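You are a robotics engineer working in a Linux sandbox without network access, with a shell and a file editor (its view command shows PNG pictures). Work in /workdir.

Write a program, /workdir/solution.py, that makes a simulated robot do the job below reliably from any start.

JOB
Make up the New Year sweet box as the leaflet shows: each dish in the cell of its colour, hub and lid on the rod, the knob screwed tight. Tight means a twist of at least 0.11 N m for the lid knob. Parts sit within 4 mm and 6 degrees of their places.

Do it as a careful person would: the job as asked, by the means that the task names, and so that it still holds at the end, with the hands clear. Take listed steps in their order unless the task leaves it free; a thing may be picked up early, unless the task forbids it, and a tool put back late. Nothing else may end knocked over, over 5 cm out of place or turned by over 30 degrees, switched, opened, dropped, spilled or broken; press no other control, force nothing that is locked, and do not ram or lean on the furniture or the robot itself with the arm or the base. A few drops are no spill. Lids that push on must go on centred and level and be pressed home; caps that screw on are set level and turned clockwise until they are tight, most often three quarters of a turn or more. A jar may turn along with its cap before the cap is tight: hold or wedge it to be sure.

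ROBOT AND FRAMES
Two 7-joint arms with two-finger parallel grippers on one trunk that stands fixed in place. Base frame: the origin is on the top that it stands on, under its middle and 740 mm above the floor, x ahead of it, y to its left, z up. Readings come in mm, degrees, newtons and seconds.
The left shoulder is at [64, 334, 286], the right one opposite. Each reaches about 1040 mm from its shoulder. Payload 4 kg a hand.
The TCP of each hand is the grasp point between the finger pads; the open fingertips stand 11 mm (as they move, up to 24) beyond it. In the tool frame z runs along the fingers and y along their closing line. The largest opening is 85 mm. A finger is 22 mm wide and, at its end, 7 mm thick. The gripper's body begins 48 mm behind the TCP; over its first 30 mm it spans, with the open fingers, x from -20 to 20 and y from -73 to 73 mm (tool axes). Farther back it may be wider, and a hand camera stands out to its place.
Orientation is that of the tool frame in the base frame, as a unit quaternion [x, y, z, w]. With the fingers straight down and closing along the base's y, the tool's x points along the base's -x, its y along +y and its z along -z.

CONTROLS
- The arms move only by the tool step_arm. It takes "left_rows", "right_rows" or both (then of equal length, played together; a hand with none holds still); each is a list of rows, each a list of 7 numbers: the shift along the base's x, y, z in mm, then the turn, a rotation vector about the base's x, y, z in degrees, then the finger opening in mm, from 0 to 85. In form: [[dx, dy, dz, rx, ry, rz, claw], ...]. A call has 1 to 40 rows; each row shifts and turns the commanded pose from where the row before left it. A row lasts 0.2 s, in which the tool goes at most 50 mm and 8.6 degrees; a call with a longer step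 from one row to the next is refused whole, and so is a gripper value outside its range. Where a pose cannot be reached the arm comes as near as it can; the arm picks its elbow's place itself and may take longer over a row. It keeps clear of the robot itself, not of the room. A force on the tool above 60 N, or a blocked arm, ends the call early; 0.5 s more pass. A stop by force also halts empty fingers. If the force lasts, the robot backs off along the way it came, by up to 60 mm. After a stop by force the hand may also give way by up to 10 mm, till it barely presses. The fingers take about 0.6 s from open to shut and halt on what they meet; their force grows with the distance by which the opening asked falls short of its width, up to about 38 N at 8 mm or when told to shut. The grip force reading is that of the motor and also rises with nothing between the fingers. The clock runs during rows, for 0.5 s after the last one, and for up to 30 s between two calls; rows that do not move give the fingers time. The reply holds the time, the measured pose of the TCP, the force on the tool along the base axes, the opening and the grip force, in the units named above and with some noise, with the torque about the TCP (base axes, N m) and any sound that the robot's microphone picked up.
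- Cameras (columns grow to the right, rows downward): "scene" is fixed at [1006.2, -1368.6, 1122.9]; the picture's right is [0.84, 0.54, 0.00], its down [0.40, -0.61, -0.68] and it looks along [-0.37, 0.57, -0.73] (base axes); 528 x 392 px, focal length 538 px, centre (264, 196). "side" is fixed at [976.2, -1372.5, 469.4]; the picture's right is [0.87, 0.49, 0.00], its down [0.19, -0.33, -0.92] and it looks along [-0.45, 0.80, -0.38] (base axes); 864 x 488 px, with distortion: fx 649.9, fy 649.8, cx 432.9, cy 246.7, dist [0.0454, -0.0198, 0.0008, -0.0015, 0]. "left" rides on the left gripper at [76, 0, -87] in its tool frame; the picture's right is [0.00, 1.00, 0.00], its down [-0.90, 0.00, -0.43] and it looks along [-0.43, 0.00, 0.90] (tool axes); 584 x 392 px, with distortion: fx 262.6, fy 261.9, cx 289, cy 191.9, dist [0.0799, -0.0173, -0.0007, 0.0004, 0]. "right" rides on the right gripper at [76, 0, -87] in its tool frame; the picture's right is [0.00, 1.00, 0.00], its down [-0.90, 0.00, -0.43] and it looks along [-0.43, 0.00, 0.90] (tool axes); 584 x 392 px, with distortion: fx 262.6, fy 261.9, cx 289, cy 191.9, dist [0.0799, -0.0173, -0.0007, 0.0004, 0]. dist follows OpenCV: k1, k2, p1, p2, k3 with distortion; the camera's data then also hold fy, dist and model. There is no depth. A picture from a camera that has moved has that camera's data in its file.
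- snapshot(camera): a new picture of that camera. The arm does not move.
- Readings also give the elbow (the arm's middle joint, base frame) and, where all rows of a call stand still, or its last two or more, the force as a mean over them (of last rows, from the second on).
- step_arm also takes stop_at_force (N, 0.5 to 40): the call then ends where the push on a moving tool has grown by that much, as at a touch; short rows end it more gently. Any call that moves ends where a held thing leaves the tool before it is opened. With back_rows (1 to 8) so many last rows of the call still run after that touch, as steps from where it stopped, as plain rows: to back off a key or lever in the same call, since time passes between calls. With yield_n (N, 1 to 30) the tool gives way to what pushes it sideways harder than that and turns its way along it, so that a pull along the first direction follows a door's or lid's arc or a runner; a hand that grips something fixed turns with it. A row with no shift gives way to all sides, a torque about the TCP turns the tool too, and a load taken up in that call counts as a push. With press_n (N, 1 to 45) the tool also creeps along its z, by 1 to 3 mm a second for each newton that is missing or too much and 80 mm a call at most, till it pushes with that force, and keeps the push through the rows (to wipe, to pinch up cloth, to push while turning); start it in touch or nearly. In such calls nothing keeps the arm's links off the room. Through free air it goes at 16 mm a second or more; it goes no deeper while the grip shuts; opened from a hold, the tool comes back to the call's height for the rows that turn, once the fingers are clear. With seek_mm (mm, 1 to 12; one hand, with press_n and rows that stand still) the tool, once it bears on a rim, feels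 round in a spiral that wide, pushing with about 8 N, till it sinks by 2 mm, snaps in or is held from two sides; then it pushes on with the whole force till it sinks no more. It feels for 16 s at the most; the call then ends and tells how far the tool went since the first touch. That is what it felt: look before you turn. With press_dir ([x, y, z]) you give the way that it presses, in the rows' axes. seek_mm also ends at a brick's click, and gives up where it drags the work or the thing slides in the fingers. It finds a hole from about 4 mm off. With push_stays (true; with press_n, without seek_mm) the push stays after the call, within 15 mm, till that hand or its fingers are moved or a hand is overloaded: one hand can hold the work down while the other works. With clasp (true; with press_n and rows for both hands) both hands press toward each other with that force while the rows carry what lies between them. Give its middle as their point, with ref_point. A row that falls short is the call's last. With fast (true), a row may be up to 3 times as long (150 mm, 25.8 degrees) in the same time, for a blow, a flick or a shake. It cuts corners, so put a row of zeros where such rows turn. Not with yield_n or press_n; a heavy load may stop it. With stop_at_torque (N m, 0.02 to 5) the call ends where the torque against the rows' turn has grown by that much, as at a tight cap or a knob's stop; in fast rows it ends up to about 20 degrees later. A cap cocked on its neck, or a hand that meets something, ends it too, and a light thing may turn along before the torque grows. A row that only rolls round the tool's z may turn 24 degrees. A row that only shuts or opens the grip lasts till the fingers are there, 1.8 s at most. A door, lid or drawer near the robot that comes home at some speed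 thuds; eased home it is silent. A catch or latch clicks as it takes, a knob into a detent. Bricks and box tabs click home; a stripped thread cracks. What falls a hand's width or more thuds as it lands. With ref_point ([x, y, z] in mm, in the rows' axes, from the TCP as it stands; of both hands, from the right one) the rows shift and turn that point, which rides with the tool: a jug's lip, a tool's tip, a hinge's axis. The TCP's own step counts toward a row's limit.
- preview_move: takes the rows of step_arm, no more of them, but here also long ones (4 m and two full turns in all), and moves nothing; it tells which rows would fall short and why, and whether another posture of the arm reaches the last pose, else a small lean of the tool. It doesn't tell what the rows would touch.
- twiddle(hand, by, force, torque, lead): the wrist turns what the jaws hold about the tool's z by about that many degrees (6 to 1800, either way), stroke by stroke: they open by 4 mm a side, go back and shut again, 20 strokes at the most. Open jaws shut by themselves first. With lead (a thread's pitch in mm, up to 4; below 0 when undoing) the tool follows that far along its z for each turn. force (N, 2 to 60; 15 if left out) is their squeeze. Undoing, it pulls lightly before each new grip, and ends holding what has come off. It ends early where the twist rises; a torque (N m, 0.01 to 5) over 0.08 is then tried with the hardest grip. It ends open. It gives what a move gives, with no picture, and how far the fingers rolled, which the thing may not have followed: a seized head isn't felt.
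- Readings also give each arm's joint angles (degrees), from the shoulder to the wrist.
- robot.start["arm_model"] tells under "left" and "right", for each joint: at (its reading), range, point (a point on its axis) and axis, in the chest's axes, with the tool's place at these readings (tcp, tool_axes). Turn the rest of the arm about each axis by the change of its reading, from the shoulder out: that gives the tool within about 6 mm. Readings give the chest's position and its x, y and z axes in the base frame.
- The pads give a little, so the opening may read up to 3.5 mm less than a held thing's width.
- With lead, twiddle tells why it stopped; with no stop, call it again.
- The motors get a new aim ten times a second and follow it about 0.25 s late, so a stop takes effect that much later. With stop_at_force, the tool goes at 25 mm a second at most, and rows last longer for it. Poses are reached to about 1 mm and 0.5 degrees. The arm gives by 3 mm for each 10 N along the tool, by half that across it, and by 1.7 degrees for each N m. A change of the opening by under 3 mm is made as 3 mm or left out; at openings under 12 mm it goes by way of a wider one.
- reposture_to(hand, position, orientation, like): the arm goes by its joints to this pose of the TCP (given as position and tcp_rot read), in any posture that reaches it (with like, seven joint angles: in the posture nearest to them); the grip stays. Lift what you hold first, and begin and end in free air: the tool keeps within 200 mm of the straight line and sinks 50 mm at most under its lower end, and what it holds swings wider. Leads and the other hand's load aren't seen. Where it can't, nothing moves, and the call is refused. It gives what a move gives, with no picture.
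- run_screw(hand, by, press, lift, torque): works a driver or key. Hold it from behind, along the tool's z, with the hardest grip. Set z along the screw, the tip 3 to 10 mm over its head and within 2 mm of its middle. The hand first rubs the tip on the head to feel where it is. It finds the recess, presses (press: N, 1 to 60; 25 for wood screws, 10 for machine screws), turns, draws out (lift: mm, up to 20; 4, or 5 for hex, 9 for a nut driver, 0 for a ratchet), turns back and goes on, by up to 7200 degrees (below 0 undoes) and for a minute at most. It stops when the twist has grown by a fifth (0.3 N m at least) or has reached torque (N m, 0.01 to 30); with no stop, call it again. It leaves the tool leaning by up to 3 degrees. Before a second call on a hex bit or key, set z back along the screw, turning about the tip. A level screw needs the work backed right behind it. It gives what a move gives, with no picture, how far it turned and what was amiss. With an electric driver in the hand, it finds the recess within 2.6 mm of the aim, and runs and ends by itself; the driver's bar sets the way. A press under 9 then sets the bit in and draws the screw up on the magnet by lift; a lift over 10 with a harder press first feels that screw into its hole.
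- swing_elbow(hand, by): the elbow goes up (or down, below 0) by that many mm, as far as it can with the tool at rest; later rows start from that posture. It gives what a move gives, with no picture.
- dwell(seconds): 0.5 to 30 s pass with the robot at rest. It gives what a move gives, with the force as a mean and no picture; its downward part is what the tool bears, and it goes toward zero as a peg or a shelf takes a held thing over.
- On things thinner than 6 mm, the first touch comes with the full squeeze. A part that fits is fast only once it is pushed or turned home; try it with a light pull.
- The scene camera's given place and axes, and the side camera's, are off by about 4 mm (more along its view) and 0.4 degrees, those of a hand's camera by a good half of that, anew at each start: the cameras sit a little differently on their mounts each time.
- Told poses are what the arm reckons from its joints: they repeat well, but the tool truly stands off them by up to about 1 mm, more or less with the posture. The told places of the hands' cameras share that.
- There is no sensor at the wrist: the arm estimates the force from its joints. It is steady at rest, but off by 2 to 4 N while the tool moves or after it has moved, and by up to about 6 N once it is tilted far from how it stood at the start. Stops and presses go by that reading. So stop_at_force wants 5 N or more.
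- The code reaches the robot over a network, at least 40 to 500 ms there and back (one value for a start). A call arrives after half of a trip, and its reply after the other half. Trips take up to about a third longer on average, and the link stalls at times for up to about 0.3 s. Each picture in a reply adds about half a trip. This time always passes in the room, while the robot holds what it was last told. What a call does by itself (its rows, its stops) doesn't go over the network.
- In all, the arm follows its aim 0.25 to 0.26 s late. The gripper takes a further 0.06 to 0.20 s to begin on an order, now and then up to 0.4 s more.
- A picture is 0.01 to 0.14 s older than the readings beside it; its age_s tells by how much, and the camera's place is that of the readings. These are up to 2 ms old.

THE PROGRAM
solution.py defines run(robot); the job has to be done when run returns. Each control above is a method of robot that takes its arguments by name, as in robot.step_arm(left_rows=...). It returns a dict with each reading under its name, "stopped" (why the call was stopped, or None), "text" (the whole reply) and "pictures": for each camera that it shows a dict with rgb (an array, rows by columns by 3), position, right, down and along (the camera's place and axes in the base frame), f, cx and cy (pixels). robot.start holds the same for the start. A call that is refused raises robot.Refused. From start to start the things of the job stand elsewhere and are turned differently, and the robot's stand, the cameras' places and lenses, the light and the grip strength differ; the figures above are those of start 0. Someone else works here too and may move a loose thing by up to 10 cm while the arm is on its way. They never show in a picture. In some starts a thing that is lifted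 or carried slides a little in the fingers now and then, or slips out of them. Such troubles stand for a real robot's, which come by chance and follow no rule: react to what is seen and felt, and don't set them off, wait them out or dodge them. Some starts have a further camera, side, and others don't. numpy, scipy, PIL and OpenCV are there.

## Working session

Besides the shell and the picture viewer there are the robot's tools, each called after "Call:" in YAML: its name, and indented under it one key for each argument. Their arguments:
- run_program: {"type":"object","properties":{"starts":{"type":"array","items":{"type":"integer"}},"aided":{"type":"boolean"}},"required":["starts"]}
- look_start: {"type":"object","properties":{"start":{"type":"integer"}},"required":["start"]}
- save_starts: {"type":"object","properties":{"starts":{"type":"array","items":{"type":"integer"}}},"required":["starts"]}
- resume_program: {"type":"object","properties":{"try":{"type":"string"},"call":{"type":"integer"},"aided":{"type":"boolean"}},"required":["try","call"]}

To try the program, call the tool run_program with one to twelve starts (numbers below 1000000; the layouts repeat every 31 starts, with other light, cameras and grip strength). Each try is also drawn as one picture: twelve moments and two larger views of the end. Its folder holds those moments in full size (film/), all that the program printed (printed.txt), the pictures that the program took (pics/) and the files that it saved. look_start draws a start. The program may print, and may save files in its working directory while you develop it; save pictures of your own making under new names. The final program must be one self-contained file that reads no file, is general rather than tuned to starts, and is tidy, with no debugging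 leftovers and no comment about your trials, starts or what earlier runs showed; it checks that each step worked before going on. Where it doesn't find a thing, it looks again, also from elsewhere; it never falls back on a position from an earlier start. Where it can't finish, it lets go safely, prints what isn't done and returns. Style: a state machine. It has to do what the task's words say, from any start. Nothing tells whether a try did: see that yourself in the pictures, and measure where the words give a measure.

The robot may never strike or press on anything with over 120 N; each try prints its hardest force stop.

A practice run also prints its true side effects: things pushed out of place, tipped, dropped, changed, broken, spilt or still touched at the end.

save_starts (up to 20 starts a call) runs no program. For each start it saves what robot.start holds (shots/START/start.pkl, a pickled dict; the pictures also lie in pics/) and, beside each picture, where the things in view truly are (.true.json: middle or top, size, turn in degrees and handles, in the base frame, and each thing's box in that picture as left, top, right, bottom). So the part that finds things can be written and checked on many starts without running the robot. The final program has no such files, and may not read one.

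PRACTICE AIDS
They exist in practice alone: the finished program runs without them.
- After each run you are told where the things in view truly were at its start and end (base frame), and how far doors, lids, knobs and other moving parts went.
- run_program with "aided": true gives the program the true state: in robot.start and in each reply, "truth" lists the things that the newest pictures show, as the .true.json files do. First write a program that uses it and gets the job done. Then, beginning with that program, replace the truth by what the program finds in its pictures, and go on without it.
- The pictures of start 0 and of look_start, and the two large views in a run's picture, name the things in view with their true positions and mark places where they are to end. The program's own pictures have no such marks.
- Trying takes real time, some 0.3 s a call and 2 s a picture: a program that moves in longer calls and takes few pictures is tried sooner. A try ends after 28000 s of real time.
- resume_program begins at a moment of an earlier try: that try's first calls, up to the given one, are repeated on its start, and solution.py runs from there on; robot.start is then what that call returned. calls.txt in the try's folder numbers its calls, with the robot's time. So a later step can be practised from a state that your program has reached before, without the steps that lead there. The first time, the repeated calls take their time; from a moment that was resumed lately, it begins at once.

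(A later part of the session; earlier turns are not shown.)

```bash
cd /workdir; cat src/3_vision.py
```

```text
# ------------------------------------------------------------------------------------------ vision

def fingertip(gap):
    """How far the fingertips stand beyond the TCP at this opening."""
    return min(24.0, np.sqrt(57.1 ** 2 - (gap / 2 - 4.9) ** 2) - 32)


class Picture:
    """One picture with its camera; for a hand's camera also the tool's pose and opening."""

    def __init__(self, shot, tool=None, gap=85.0, mount=np.eye(4)):
        self.rgb = np.asarray(shot["rgb"], np.float32)
        self.smooth = cv2.GaussianBlur(self.rgb, (0, 0), 0.6)
        axes = Rotation.from_matrix(np.c_[shot["right"], shot["down"], shot["along"]])
        self.told = pose_of(shot["position"], axes.as_matrix())
        self.focal = np.array([shot["f"], shot.get("fy", shot["f"])])
        self.centre = np.array([shot["cx"], shot["cy"]]) - 0.5
        self.lens = np.array(shot.get("dist", np.zeros(5)), float)
        self.tool, self.gap = tool, gap
        self.set_mount(mount)

    def set_mount(self, mount):
        """Takes the camera's true pose to be the told one times mount, and masks the fingers."""
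        self.pose = self.told @ mount
        self.eye, self.from_base = self.pose[:3, 3], inverse(self.pose)
        self.free = np.zeros(self.rgb.shape[:2], np.uint8)
        self.free[3:-3, 3:-3] = 1
        if self.tool is None:
            return
        tip, pad = fingertip(self.gap), self.gap / 2
        finger = [(12, pad - 1.5, tip + 2), (12, pad + 9.5, tip + 2), (13, pad - 1.5, tip - 42), (13, pad + 20, tip - 42)]
        link = [(15, pad - 1.5, tip - 38), (17, pad + 32, tip - 48), (19, pad - 1.5, -62), (19, 75, -62)]
        palm = [(30, 0, -58), (30, 50, -58), (30, 0, -75), (30, 50, -75)]
        for section in (finger, link, palm):
            for side in (-1, 1):
                corners = [(front * x, side * y, z) for x, y, z in section for front in (-1, 1)]
                pixels = self.pixels(carry_points(self.tool, corners)).round().astype(np.int32)
                cv2.fillConvexPoly(self.free, cv2.convexHull(pixels), 0)

    def lens_pixels(self, local):
        x, y = (local[:, :2] / np.maximum(local[:, 2:], 1)).clip(-20, 20).T
        k1, k2, p1, p2, k3 = self.lens
        square = np.minimum(x * x + y * y, 2.5)
        bulge = 1 + square * (k1 + square * (k2 + square * k3))
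        bent = np.c_[x * bulge + 2 * p1 * x * y + p2 * (square + 2 * x * x),
                     y * bulge + 2 * p2 * x * y + p1 * (square + 2 * y * y)]
        return self.centre + self.focal * bent

    def pixels(self, points):
        return self.lens_pixels(carry_points(self.from_base, points))

    def shows(self, pixels):
        columns, rows = pixels.round().astype(int).T
        height, width = self.free.shape
        return self.free[rows.clip(0, height - 1), columns.clip(0, width - 1)] > 0

    def sample(self, pixels):
        return cv2.remap(self.smooth, pixels.astype(np.float32), None, cv2.INTER_LINEAR, borderMode=cv2.BORDER_REPLICATE)

    def unhidden(self, points, bodies):
        """Which points are in view, given the (shape, pose) pairs that may stand before them."""
        seen = self.shows(self.pixels(points))
        for shape, pose in bodies:
            local = inverse(pose)
            seen &= ~shape.hides(carry_points(local, points), carry_points(local, self.eye))
        return seen

    def edges_of(self, shape, pose, others=()):
        """The shape's edges that are in view, in the shape's frame."""
        edges = shape.outline(carry_points(inverse(pose), self.eye))
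        return edges[self.unhidden(carry_points(pose, edges[:, :3]), [(shape, pose), *others])]

    def colours(self, points, bodies):
        seen = points[self.unhidden(points, bodies)]
        return self.sample(self.pixels(seen)[None])[0] if len(seen) else np.zeros((0, 3))

    def edge_offsets(self, pixels, normals, spread):
        """For each pixel the way along its normal to the likeliest edge, and that edge's weight."""
        steps = np.arange(-np.ceil(2.5 * spread) - 1.5, np.ceil(2.5 * spread) + 1.6, 0.5)
        lines = pixels[:, None] + steps[None, :, None] * normals[:, None]
        sideways = 1.2 * normals[:, None, ::-1] * (1, -1)
        profile = (self.sample(lines - sideways) + self.sample(lines) + self.sample(lines + sideways)) / 3
        slope = np.linalg.norm(profile[:, 2:] - profile[:, :-2], axis=2)
        before, here, after = slope[:, :-2], slope[:, 1:-1], slope[:, 2:]
        contrast = here / (profile[:, 2:-2].max(2) + 40)
        strength = contrast ** 2 / (contrast ** 2 + 0.03 ** 2) * ((here > before) & (here >= after))
        best = (strength * contrast ** 0.25 * np.exp(-0.5 * (steps[2:-2] / spread) ** 2)).argmax(1)
        at = np.arange(len(pixels)), best
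        fine = 0.25 * (before[at] - after[at]) / np.minimum(before[at] - 2 * here[at] + after[at], -1e-3)
        return steps[2:-2][best] + fine.clip(-0.5, 0.5), strength[at]


@dataclass
class Match:
    """A fitted pose, the share of its edges in view that the pictures bear out, and their number."""
    pose: np.ndarray
    quality: float
    count: int
    merit: float


def edge_equations(picture, edges, pose, pivot, spread):
    """Offsets and weights of the edges in a picture, and how a step of the pose changes the offsets."""
    points = carry_points(pose, edges[:, :3])
    local = carry_points(picture.from_base, points)
    pixels = picture.lens_pixels(local)
    runs = picture.pixels(points + 0.1 * edges[:, 3:] @ pose[:3, :3].T) - pixels
    normals = runs[:, ::-1] * (-1, 1) / np.maximum(np.linalg.norm(runs, axis=1), 1e-9)[:, None]
    offsets, weights = picture.edge_offsets(pixels, normals, spread)
    slopes = np.c_[normals, -(normals * local[:, :2]).sum(1) / local[:, 2]] * picture.focal[0] / local[:, 2:]
    slopes = slopes @ picture.pose[:3, :3].T
    return offsets, weights, np.c_[slopes, np.radians(np.cross(points - pivot, slopes))]


def leeway(shift, turn, frame=np.eye(4)):
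    """How far a pose may lie from the expected one: six steps along and about the frame's axes."""
    axes = frame[:3, :3]
    return block_diag(axes * shift, axes * turn)


def refine(pictures, shape, start, expected, freedom, others=(), spreads=(4, 3, 2, 1.5, 1, 0.8, 0.8)):
    """Draws a pose onto the pictures' edges; the leeway ties it to the expected one."""
    pose, middle = start, shape.deck * UP
    tie = np.linalg.inv(freedom @ freedom.T)
    for index, spread in enumerate((*spreads, 0.8)):
        if index % 3 == 0 or index == len(spreads):
            views = [(picture, picture.edges_of(shape, pose, others)) for picture in pictures]
            views = [view for view in views if len(view[1])]
            if not views:
                return Match(start, 0.0, 0, 0.0)
        pivot = carry_points(pose, middle)
        parts = [edge_equations(picture, edges, pose, pivot, spread) for picture, edges in views]
        offsets, weights, slopes = (np.concatenate(column) for column in zip(*parts))
        strayed = np.r_[pivot - carry_points(expected, middle), turn_between(expected, pose)]
        if index < len(spreads):
            trust = weights / (1 + (offsets / (0.6 * spread)) ** 2) / spread ** 2
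            step = np.linalg.solve(slopes.T @ (slopes * trust[:, None]) + tie, slopes.T @ (trust * offsets) - tie @ strayed)
            pose = nudged(pose, step, pivot)
    support = float((weights * np.exp(-0.5 * (offsets / 0.6) ** 2)).sum())
    merit = (support - 0.25 * float(strayed @ tie @ strayed)) / (len(offsets) + 12)
    return Match(pose, support / len(offsets), len(offsets), merit)


def fit(pictures, shape, guesses, freedom, others=(), tries=12):
    """The best match from the guessed poses and from starts scattered round them."""
    scatter = np.random.default_rng(0)
    best, tied_to = max(((refine(pictures, shape, guess, guess, freedom, others), guess) for guess in guesses),
                        key=lambda pair: pair[0].merit)
    for index in range(tries):
        origin, share = (best.pose, 0.4) if index % 2 else (tied_to, 0.8)
        start = nudged(origin, share * freedom @ scatter.normal(size=6), carry_points(origin, shape.deck * UP))
        spreads = (2, 1.5, 1.5, 1, 0.8, 0.8) if index % 2 else (4, 3, 2, 1.5, 1, 0.8, 0.8)
        match = refine(pictures, shape, start, tied_to, freedom, others, spreads)
        if match.merit > best.merit:
            best = match
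    return best


def calibrate(pictures, trays):
    """The camera's mount and the tray's pose that make the tray's poses in several pictures agree."""
    marks = arc_edges(80, 15, 6)[:, :3]
    seen = [carry_points(picture.from_base @ tray, marks) for picture, tray in zip(pictures, trays)]
    first = upright((*trays[0][:2, 3], MAT_TOP), bearing(trays[0][:3, 0]))

    def unpack(values):
        return pose_of(values[:3], values[3:6]), nudged(first, values[6:], first[:3, 3])

    def misses(values):
        mount, tray = unpack(values)
        gaps = [carry_points(picture.told @ mount, points) - carry_points(tray, marks)
                for picture, points in zip(pictures, seen)]
        return np.r_[np.ravel(gaps) / 0.5, values / (4, 4, 4, 0.3, 0.3, 0.3, 50, 50, 0.3, 0.05, 0.05, 10)]

    solution = least_squares(misses, np.zeros(12), loss="soft_l1")
    return *unpack(solution.x), 0.5 * float(np.sqrt(np.mean(solution.fun[:-12] ** 2)))


class PlanView:
    """A picture laid flat onto a level square of the room."""

    def __init__(self, picture, centre, half, z, grain):
        ticks = np.arange(-half, half + grain, grain)
        x, y = np.meshgrid(centre[0] + ticks, centre[1] + ticks)
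        self.points, self.grain = np.dstack([x, y, np.full_like(x, z)]), grain
        pixels = picture.pixels(self.points.reshape(-1, 3))
        self.valid = cv2.erode(picture.shows(pixels).reshape(x.shape).astype(np.uint8), None).astype(np.float32)
        self.rgb = picture.sample(pixels.reshape(*x.shape, 2))

    def edge_field(self):
        """Each place's edge as the cosine and sine of twice its direction, scaled by its clearness."""
        rgb = cv2.GaussianBlur(self.rgb, (0, 0), 0.6)
        along_x, along_y = (cv2.Sobel(rgb, cv2.CV_32F, *order) / 8 for order in ((1, 0), (0, 1)))
        field = np.dstack([(along_x ** 2 - along_y ** 2).sum(2), 2 * (along_x * along_y).sum(2)])
        field = cv2.GaussianBlur(field / (rgb.max(2)[..., None] + 40) ** 2, (0, 0), 0.8)
        return field * (self.valid / (np.linalg.norm(field, axis=2) + 0.025 ** 2))[..., None]

    def peaks(self, scores, spacing, least, most):
        tops = (scores == maximum_filter(scores, 2 * int(spacing / self.grain) + 1)) & (scores > least)
        return sorted(zip(*np.nonzero(tops)), key=lambda at: -scores[at])[:most]

    def likenesses(self, shape, least, most, more_views=()):
        """Upright poses, best first, at which the shape's plan meets edges, each with its score."""
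        views = [self, *more_views]
        field = sum(view.edge_field() for view in views) / sum(view.valid for view in views).clip(1)[..., None]
        reach = int(shape.radius / self.grain) + 4
        scores, yaws = np.full(self.valid.shape, -1.0), np.zeros(self.valid.shape)
        for yaw in np.arange(0, shape.symmetry or 1, min(7.5, np.degrees(3 * self.grain / shape.radius))):
            edges = turned_edges(shape.plan, yaw)
            columns, rows = (edges[:, :2] / self.grain + reach).round().astype(int).T
            stencil = np.zeros((2 * reach + 1, 2 * reach + 1, 2), np.float32)
            np.add.at(stencil, (rows, columns), np.c_[edges[:, 4] ** 2 - edges[:, 3] ** 2, -2 * edges[:, 3] * edges[:, 4]])
            score = sum(cv2.filter2D(field[..., i], -1, stencil[..., i], borderType=cv2.BORDER_CONSTANT) for i in (0, 1))
            yaws[score / len(edges) > scores] = yaw
            scores = np.maximum(scores, score / len(edges))
        return [(upright(self.points[at] - shape.plan[0, 2] * UP, yaws[at]), float(scores[at]))
                for at in self.peaks(scores, min(shape.radius, 50) / 2, least, most)]

    def colour_wheels(self, most):
        """Places, best first, round which a disc of the tray's size holds many strong hues."""
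        hue, saturation, value = cv2.split(cv2.cvtColor(self.rgb, cv2.COLOR_RGB2HSV))
        strong = (saturation > 0.3) * (value > 25) * self.valid
        size = 2 * int(95 / self.grain) + 1
        disc = cv2.getStructuringElement(cv2.MORPH_ELLIPSE, (size, size)).astype(np.float32)
        scores = 0
        for middle in range(0, 360, 20):
            share = cv2.filter2D(strong * (1 - abs(wrapped(hue - middle)) / 20).clip(0), -1, disc / disc.sum())
            scores = scores + np.sqrt(share.clip(0, 0.08))
        return [self.points[at] for at in self.peaks(cv2.GaussianBlur(scores, (0, 0), 10 / self.grain), 80, 1.0, most)]


def tint_of(colours, white):
    """Hue and saturation as one vector, from the more saturated half of the colours, as glare pales."""
    hue, saturation, _ = cv2.cvtColor((colours / white).astype(np.float32)[None], cv2.COLOR_RGB2HSV)[0].T
    vectors = saturation[:, None] * np.c_[np.cos(np.radians(hue)), np.sin(np.radians(hue))]
    return np.median(vectors[saturation >= np.median(saturation)], axis=0)


def unlikeness(tint, seen):
    """How far a seen tint lies from a thing's own. Being paler counts for less, as glare does that."""
    saturation = np.linalg.norm(tint)
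    way = tint / max(saturation, 1e-9)
    paling = np.clip(saturation - seen @ way, 0, saturation)
    return float(np.linalg.norm(seen + 0.6 * paling * way - tint))
```

```bash
cd /workdir; cat src/4_arm.py src/5_planning.py
```

```text
# --------------------------------------------------------------------------------------------- arm

class Trouble(Exception):
    """A step did not go as planned."""


class OutOfReach(Trouble):
    """The working arm has no way to get there."""


class Dropped(Trouble):
    """The held part has left the fingers."""


UPPER_ARM, FOREARM, HAND_LENGTH = 421.0, 314.0, 310.0
OPEN = 85.0
FREE_HEIGHT = 135.0     # with the TCP this high the empty hand passes over the rod
MOST_ROWS = 40


class Arm:
    """One arm with its hand and camera. aim is the pose last asked for, tool the one last read."""

    def __init__(self, robot, side):
        self.robot, self.side = robot, side
        model = robot.start["arm_model"][side]
        chest = pose_of(robot.start["chest position"], np.transpose(robot.start["chest axes"]))
        self.shoulder = carry_points(chest, [*model["point"][0][:2], model["point"][1][2]])
        self.roll_sense = -np.sign(np.dot(model["axis"][6], model["tool_axes"][2]))
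        self.read(robot.start)
        self.aim, self.claw, self.load = self.tool, OPEN, None
        self.mount, self.white, self.calibrated = np.eye(4), np.ones(3), False

    def read(self, reply):
        turn = Rotation.from_quat(reply[f"{self.side}_tcp_rot"]).as_matrix()
        self.tool = pose_of(reply[f"{self.side}_position"], turn)
        self.gap = reply[f"{self.side}_finger_gap"]
        self.last_joint = reply[f"{self.side}_joint angles"][6] * self.roll_sense

    def look(self):
        shot = self.robot.snapshot(camera=self.side)["pictures"][self.side]
        return Picture(shot, self.tool, self.gap, self.mount)

    # Where the arm can go

    def polar(self, point):
        offset = np.subtract(point[:2], self.shoulder[:2])
        return float(np.hypot(*offset)), bearing(offset)

    def roll(self, pose):
        """The hand's turn about the vertical: 0 with the camera outward, the middle of the last joint's range."""
        return wrapped(bearing(pose[:3, 1]) + 90 - self.polar(pose[:3, 3])[1])

    def stance(self, point, roll, lean=0.0):
        """The tool at a point, fingers down; a positive lean raises the camera."""
        return upright(point, self.polar(point)[1] + roll + 180) @ pose_of(turn=(0, 180 + lean, 0))

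    def strain(self, pose):
        """Nothing for an easy pose, growing toward the arm's limits and infinite beyond them."""
        wrist = pose[:3, 3] - HAND_LENGTH * pose[:3, 2] - self.shoulder
        span, roll = np.linalg.norm(wrist), abs(self.roll(pose))
        if not 255 < span < 725 or roll > 165:
            return np.inf
        pitch = np.arcsin(wrist[2] / span) - np.arccos((FOREARM ** 2 + span ** 2 - UPPER_ARM ** 2) / (2 * FOREARM * span))
        bend = angle_between(np.cos(pitch) * heading(bearing(wrist)) + np.sin(pitch) * UP, pose[:3, 2])
        return (excess(span, 685, 20) + excess(285, span, 20) + excess(roll, 125, 25) + excess(22, bend, 15)
                + excess(bend, 100, 5) + excess(200, np.hypot(*wrist[:2]), 40))

    def arc(self, start, goal, pace):
        """Poses a row apart that swing round the arm's base and never roll past the joint's end."""
        (radius, azimuth), (goal_radius, goal_azimuth) = self.polar(start[:3, 3]), self.polar(goal[:3, 3])
        reach, swing, rise = goal_radius - radius, goal_azimuth - azimuth, goal[2, 3] - start[2, 3]
        spin = self.roll(goal) - self.roll(start) + swing
        spun = upright((0, 0, 0), spin) @ start
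        tip = turn_between(spun, goal)
        length = np.linalg.norm([reach, np.radians(swing) * max(radius, goal_radius), rise])
        count = int(np.ceil(max(length / pace, (abs(spin) + np.linalg.norm(tip)) / min(7.5, pace / 4), 0.1)))
        poses = []
        for share in np.arange(1, count + 1) / count:
            pose = upright((0, 0, 0), (share - 1) * spin) @ pose_of(turn=share * tip) @ spun
            pose[:3, 3] = self.shoulder + (radius + share * reach) * heading(azimuth + share * swing)
            pose[2, 3] = start[2, 3] + share * rise
            poses.append(pose)
        return poses

    def route(self, goal, floor=lambda pose: FREE_HEIGHT):
        """Up, across and down to the goal; floor gives the TCP's least height on the way across."""
        def lifted(pose):
            return shifted(pose, max(0.0, floor(pose) - pose[2, 3]) * UP)

        pace = 24 if self.load else 38
        first, last = lifted(self.aim), lifted(goal)
        across = [lifted(pose) for pose in self.arc(first, last, pace)]
        return [*self.arc(self.aim, first, pace), first, *across, last, *self.arc(last, goal, pace)]

    def can_follow(self, poses):
        """Asks the robot whether the poses are in reach, one after the other."""
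        poses = poses[::-max(2, int(np.ceil(len(poses) / MOST_ROWS)))][::-1]
        rows = [[*(goal[:3, 3] - start[:3, 3]).tolist(), *turn_between(start, goal).tolist(), self.claw]
                for start, goal in zip([self.aim, *poses], poses)]
        try:
            return "fall short" not in self.robot.preview_move(**{f"{self.side}_rows": rows})["text"]
        except self.robot.Refused:
            return False

    # Moving

    def row_to(self, pose):
        shift, turn = (pose[:3, 3] - self.aim[:3, 3]).round(1), turn_between(self.aim, pose).round(1)
        self.aim = nudged(self.aim, np.r_[shift, turn], self.aim[:3, 3])
        return [*shift.tolist(), *turn.tolist(), self.claw]

    def play(self, poses, **options):
        """Takes the tool through the poses, a row each, and tells whether it got through."""
        for first in range(0, len(poses), MOST_ROWS):
            rows = [self.row_to(pose) for pose in poses[first:first + MOST_ROWS]]
            reply = self.robot.step_arm(**{f"{self.side}_rows": rows}, **options)
            self.read(reply)
            astray = distance(self.aim, self.tool) > 8 or np.linalg.norm(turn_between(self.aim, self.tool)) > 4
            if reply["stopped"] or astray:
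                self.aim = self.tool
            if self.load and self.gap < self.load - 5:
                self.load = None
                raise Dropped("it slipped out of the fingers")
            if reply["stopped"] or astray:
                return False
        return True

    def wait(self, rows, **options):
        return self.play([self.aim] * rows, **options)

    def follow(self, poses):
        """Moves through free air and comes to rest. Half of what the tool misses is put down to the aim."""
        if not self.play(poses + poses[-1:] * 2):
            self.wait(3)
            raise Trouble("the arm was held up on its way")
        miss = np.r_[self.tool[:3, 3] - self.aim[:3, 3], turn_between(self.aim, self.tool)]
        self.aim = nudged(self.aim, miss / 2, self.aim[:3, 3])

    def glide(self, goal, pace=20):
        self.follow(self.arc(self.aim, goal, pace))

    def rise(self, height, pace=15):
        self.glide(shifted(self.aim, height * UP), pace)

    def settle_at(self, goal, point=(0, 0, 0), within=0.35):
        """Brings a point of the tool exactly to where it lies in the goal, as seen from above."""
        for _ in range(4):
            self.glide(goal, 10)
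            if np.linalg.norm((carry_points(goal, point) - carry_points(self.tool, point))[:2]) < within:
                return

    def feel_to(self, goal, pace=2.5):
        """Creeps to the goal unless it bears on something before; tells how much of the way is left."""
        for _ in range(4):
            before = self.tool
            if self.play(self.arc(self.aim, goal, pace), stop_at_force=9):
                return 0.0
            if distance(before, self.tool) < 1.5:
                break
        return distance(self.tool, goal)

    def seek(self):
        """Feels round for the hole under a part that bears on its rim."""
        self.wait(3, press_n=8, seek_mm=4, press_dir=[0, 0, -1])
        self.aim = self.tool

    def shut_on(self, width):
        self.claw = 0.0
        self.wait(5)
        if abs(self.gap - width) > 3:
            raise Trouble(f"the fingers shut to {self.gap:.0f} mm, not {width:.0f}")
        self.load = width

    def open_to(self, claw):
        self.claw, self.load = min(float(claw), OPEN), None
        self.wait(5)

    def unwind(self):
        """Rolls the hand away from the end of its last joint."""
        if abs(self.last_joint) > 155:
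            back = np.array([0, 0, 0, 0, 0, -6.0 * np.sign(self.last_joint)])
            self.follow([nudged(self.aim, rows * back, self.aim[:3, 3]) for rows in range(1, 6)])

    def park(self, work=None):
        """Draws the hand in and up, and swings it outward as far as it takes to clear the work."""
        self.unwind()
        azimuth, roll = self.polar(self.aim[:3, 3])[1], self.roll(self.aim)
        outward = np.sign(self.shoulder[1])
        for swing in range(0, 200, 10):
            spot = self.shoulder + 300 * heading(azimuth + outward * swing) + 115 * UP
            if swing == 0:
                self.glide(self.stance(spot, roll), 38)
            if work is None or np.linalg.norm(spot[:2] - work[:2]) > 540 or outward * azimuth + swing > 80:
                break
        self.glide(self.stance(spot, roll), 38)


# ---------------------------------------------------------------------------------------- planning

@dataclass(eq=False)
class Part:
    """A thing to be put into the box. seat is its place in the tray's frame, pose where it was last seen."""
    name: str
    shape: Shape
    tint: np.ndarray
    seat: np.ndarray
    entry: float                # the height in the tray's frame below which it may touch the box
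    pose: np.ndarray = None
    placed: bool = False
    fell: bool = False
    setbacks: int = 0


CAMERA = np.array([76.0, 0.0, -87.0])
HAND_BALLS = np.array([(0, 55, -62, 20), (0, -55, -62, 20), (0, 0, -95, 45), (0, 0, -150, 48), (*CAMERA, 22),
                       (45, 0, -100, 22), (55, 0, -165, 35), (0, 0, -225, 48)], float)


def hand_balls(tool, gap):
    """The hand as balls: centres in the base frame, and radii."""
    tip, pad = fingertip(gap), gap / 2
    finger = [(7, pad + 3.5, tip - 4, 4), (-7, pad + 3.5, tip - 4, 4), (0, pad + 6, tip - 20, 11),
              (0, pad + 12, tip - 40, 15), (0, pad + 22, -38, 18)]
    balls = np.vstack([finger, np.multiply(finger, (1, -1, 1, 1)), HAND_BALLS])
    return carry_points(tool, balls[:, :3]), balls[:, 3]


def grips(shape, pose):
    """Tool poses that hold the part's stem, each with a cost for leaning and for a shallow hold."""
    stem = shape.stem
    middle = (stem.bottom + stem.top) / 2
    band = np.linspace(stem.bottom, stem.top, 15) - middle
    for turn in range(0, 360, 15):
        for lean in (0, 8, -8, 16, -16, 24, -24, 30, -30, 36, -36, 42, -42, 48, -48):
            tool = pose @ upright(middle * UP, turn) @ pose_of(turn=(0, 180 + lean, 0))
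            if tool[2, 2] > -0.5:
                continue
            sin, cos = np.sin(np.radians(lean)), np.cos(np.radians(lean))
            choices = []
            for aside in (0, 2.5, -2.5, 5, -5, 7, -7):
                ends = np.array([aside - 11, aside + 11])
                lowest = tool[2, 3] + (ends * tool[2, 0]).min() - abs(tool[2, 1]) * (stem.radius + 18)
                depth = min((middle - stem.keep_above + (ends * sin).min()) / cos, (MAT_TOP + 1.5 - lowest) / tool[2, 2])
                covered = np.mean((abs(band * sin - aside) < 9) & (-band * cos < depth))
                choices.append((excess(0.8, covered, 0.15) + (aside / 15) ** 2, aside, depth, covered))
            cost, aside, depth, covered = min(choices)
            if covered > 0.35:
                cost += (lean / (18 if lean > 0 else 14)) ** 2
                yield tool @ pose_of((aside, 0, depth - fingertip(2 * stem.radius))), cost


def hover_over(tool, height=50):
    """The tool drawn up between its own fingers' planes."""
    way = UP - tool[2, 1] * tool[:3, 1]
    return shifted(tool, height * way / np.linalg.norm(way))


class Room:
    """What is known to stand where, and the poses that keep clear of it."""

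    def __init__(self, arms):
        self.tray, self.mat, self.parts = None, None, []
        self.fixtures = [(0, 0, 1e5, MAT_TOP), (0, 0, 55, 300)] + [(*arm.shoulder[:2], 45, 300) for arm in arms]

    def move_tray(self, pose):
        self.tray = pose
        for part in self.parts:
            if part.placed:
                part.pose = pose @ part.seat

    def bodies(self, but=None):
        """The (shape, pose) pairs of all known things."""
        parts = [(part.shape, part.pose) for part in self.parts if part is not but and part.pose is not None]
        return parts + ([] if self.tray is None else [(TRAY, self.tray)])

    def bodies_near(self, pose, but=None):
        """Those that may hide some of a thing at this pose."""
        return [(shape, other) for shape, other in self.bodies(but) if apart(pose, other) < shape.radius + 90]

    def columns(self, but=None):
        return np.array(self.fixtures + [row for shape, pose in self.bodies(but) for row in shape.columns(pose)])

    def overhang(self, points):
        """How far the points lie outside the mat; negative inside it."""
        return (abs(carry_points(inverse(self.mat), points)[..., :2]) - MAT_HALF).max(-1)

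    def hazard(self, tool, gap, columns):
        """The cost of coming near known things, or of sticking out low beyond the mat among unknown ones."""
        centres, radii = hand_balls(tool, gap)
        beside = np.linalg.norm(centres[:, None, :2] - columns[:, :2], axis=2) - columns[:, 2]
        clearance = np.hypot(beside.clip(0), (centres[:, 2:] - columns[:, 3]).clip(0)).min(1) - radii
        if clearance.min() < 0.5:
            return np.inf
        cost = 2 * float((1 - clearance / radii.clip(0, 20)).clip(0).max()) ** 2
        if self.mat is not None:
            beyond = self.overhang(centres) + radii - 0.25 * centres[:, 2]
            cost += excess(beyond[centres[:, 2] - radii < 330].max(initial=0), 20, 45)
        return cost

    def viewpoints(self, arm, target, away, slant=0, unlike=()):
        """Tool poses, best first, from which the camera sees the target that far away and that far off the vertical."""
        columns, options = self.columns(), []
        for roll in range(-150, 151, 25):
            for lean in (-35, -20, -10, 0, 12, 24, 36, 48):
                for off_axis in (4, 12, 20):
                    sight = np.array([-np.sin(np.radians(off_axis)), 0, np.cos(np.radians(off_axis))])
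                    tool = arm.stance(target, roll, lean) @ pose_of(-CAMERA - away * sight)
                    cost = arm.strain(tool)
                    if cost == np.inf:
                        continue
                    cost += self.hazard(tool, OPEN, columns) + ((abs(lean - off_axis) - slant) / 14) ** 2
                    cost += ((off_axis - 12) / 9) ** 2 + (lean / 50) ** 2 + abs(roll - arm.roll(arm.aim)) / 200
                    cost += sum(excess(95, angle_between(tool[:3, 1], other.tool[:3, 1]), 35) for other in unlike)
                    options.append((cost, tool))
        return ranked(options)

    def set_downs(self, arm, part, hold, target, turns):
        """(cost, tool pose) pairs, best first, that bring a part so held to the target, turned by any of the turns."""
        columns, options = self.columns(but=part), []
        for turn in turns:
            tool = target @ upright((0, 0, 0), turn) @ inverse(hold)
            cost = max(arm.strain(tool), arm.strain(shifted(tool, (CARRY_HIGH - target[2, 3]) * UP)))
            if cost < np.inf:
                options.append((cost + self.hazard(tool, 2 * part.shape.stem.radius + 12, columns), tool))
        return sorted((option for option in options if option[0] < np.inf), key=lambda option: option[0])

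    def seatings(self, arm, part, hold):
        turns = (0,) if part.shape.symmetry else range(0, 360, 20)
        return self.set_downs(arm, part, hold, self.tray @ part.seat, turns)

    def grasps(self, arm, part):
        """Tool poses, best first, that take the part; those from which it can go straight to its seat are favoured."""
        columns, options = self.columns(but=part), []
        for tool, cost in grips(part.shape, part.pose):
            cost += max(arm.strain(tool), arm.strain(shifted(tool, (FREE_HEIGHT - tool[2, 3]) * UP)))
            if cost < np.inf:
                cost += self.hazard(tool, grasp_opening(part.shape), columns) + self.hazard(hover_over(tool), OPEN, columns) / 4
                options.append((cost + abs(arm.roll(tool) - arm.roll(arm.aim)) / 300, tool))
        totals = []
        for cost, tool in sorted(options, key=lambda option: option[0])[:60]:
            seatings = self.seatings(arm, part, inverse(tool) @ part.pose)
            totals.append((cost + min([STAGING_COST] + [seating[0] for seating in seatings]), tool))
        return ranked(totals)

    def free_spots(self, arm, part):
        """Bare places on the mat, best first, where a part can be set down and taken anew."""
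        others = np.array([(*pose[:2, 3], shape.radius) for shape, pose in self.bodies(but=part)])
        options = []
        for x in np.arange(-MAT_HALF[0], MAT_HALF[0], 15):
            for y in np.arange(-MAT_HALF[1], MAT_HALF[1], 15):
                spot = upright((*carry_points(self.mat, (x, y, 0))[:2], MAT_TOP))
                inside = -self.overhang(spot[:3, 3]) - part.shape.radius
                room = (np.linalg.norm(others[:, :2] - spot[:2, 3], axis=1) - others[:, 2]).min() - part.shape.radius
                if inside > 5 and room > 3:
                    radius = arm.polar(spot[:3, 3])[0]
                    options.append((excess(40, inside, 25) + excess(35, room, 12) + excess(300, radius, 30)
                                    + excess(radius, 600, 40) + apart(spot, arm.tool) / 200, spot))
        return ranked(options)

    def carry_floor(self, shape, hold):
        """For a part so held, the TCP's least height at a pose: over the loose things, and over the rod near it."""
        def floor(tool):
            pose = tool @ hold
            nearness = np.clip((shape.radius + 150 - apart(pose, self.tray)) / 45, 0, 1)
            sag = shape.radius * np.sin(np.radians(min(tilt_of(pose), 90)))
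            return tool[2, 3] - pose[2, 3] + sag + CARRY_LOW + nearness * (CARRY_HIGH - CARRY_LOW)
        return floor


CARRY_LOW, CARRY_HIGH = 72.0, 104.0
STAGING_COST = 6.0


def grasp_opening(shape):
    return 2 * shape.stem.radius + 22


def ranked(options):
    return [thing for cost, thing in sorted(options, key=lambda option: option[0]) if cost < np.inf]
```

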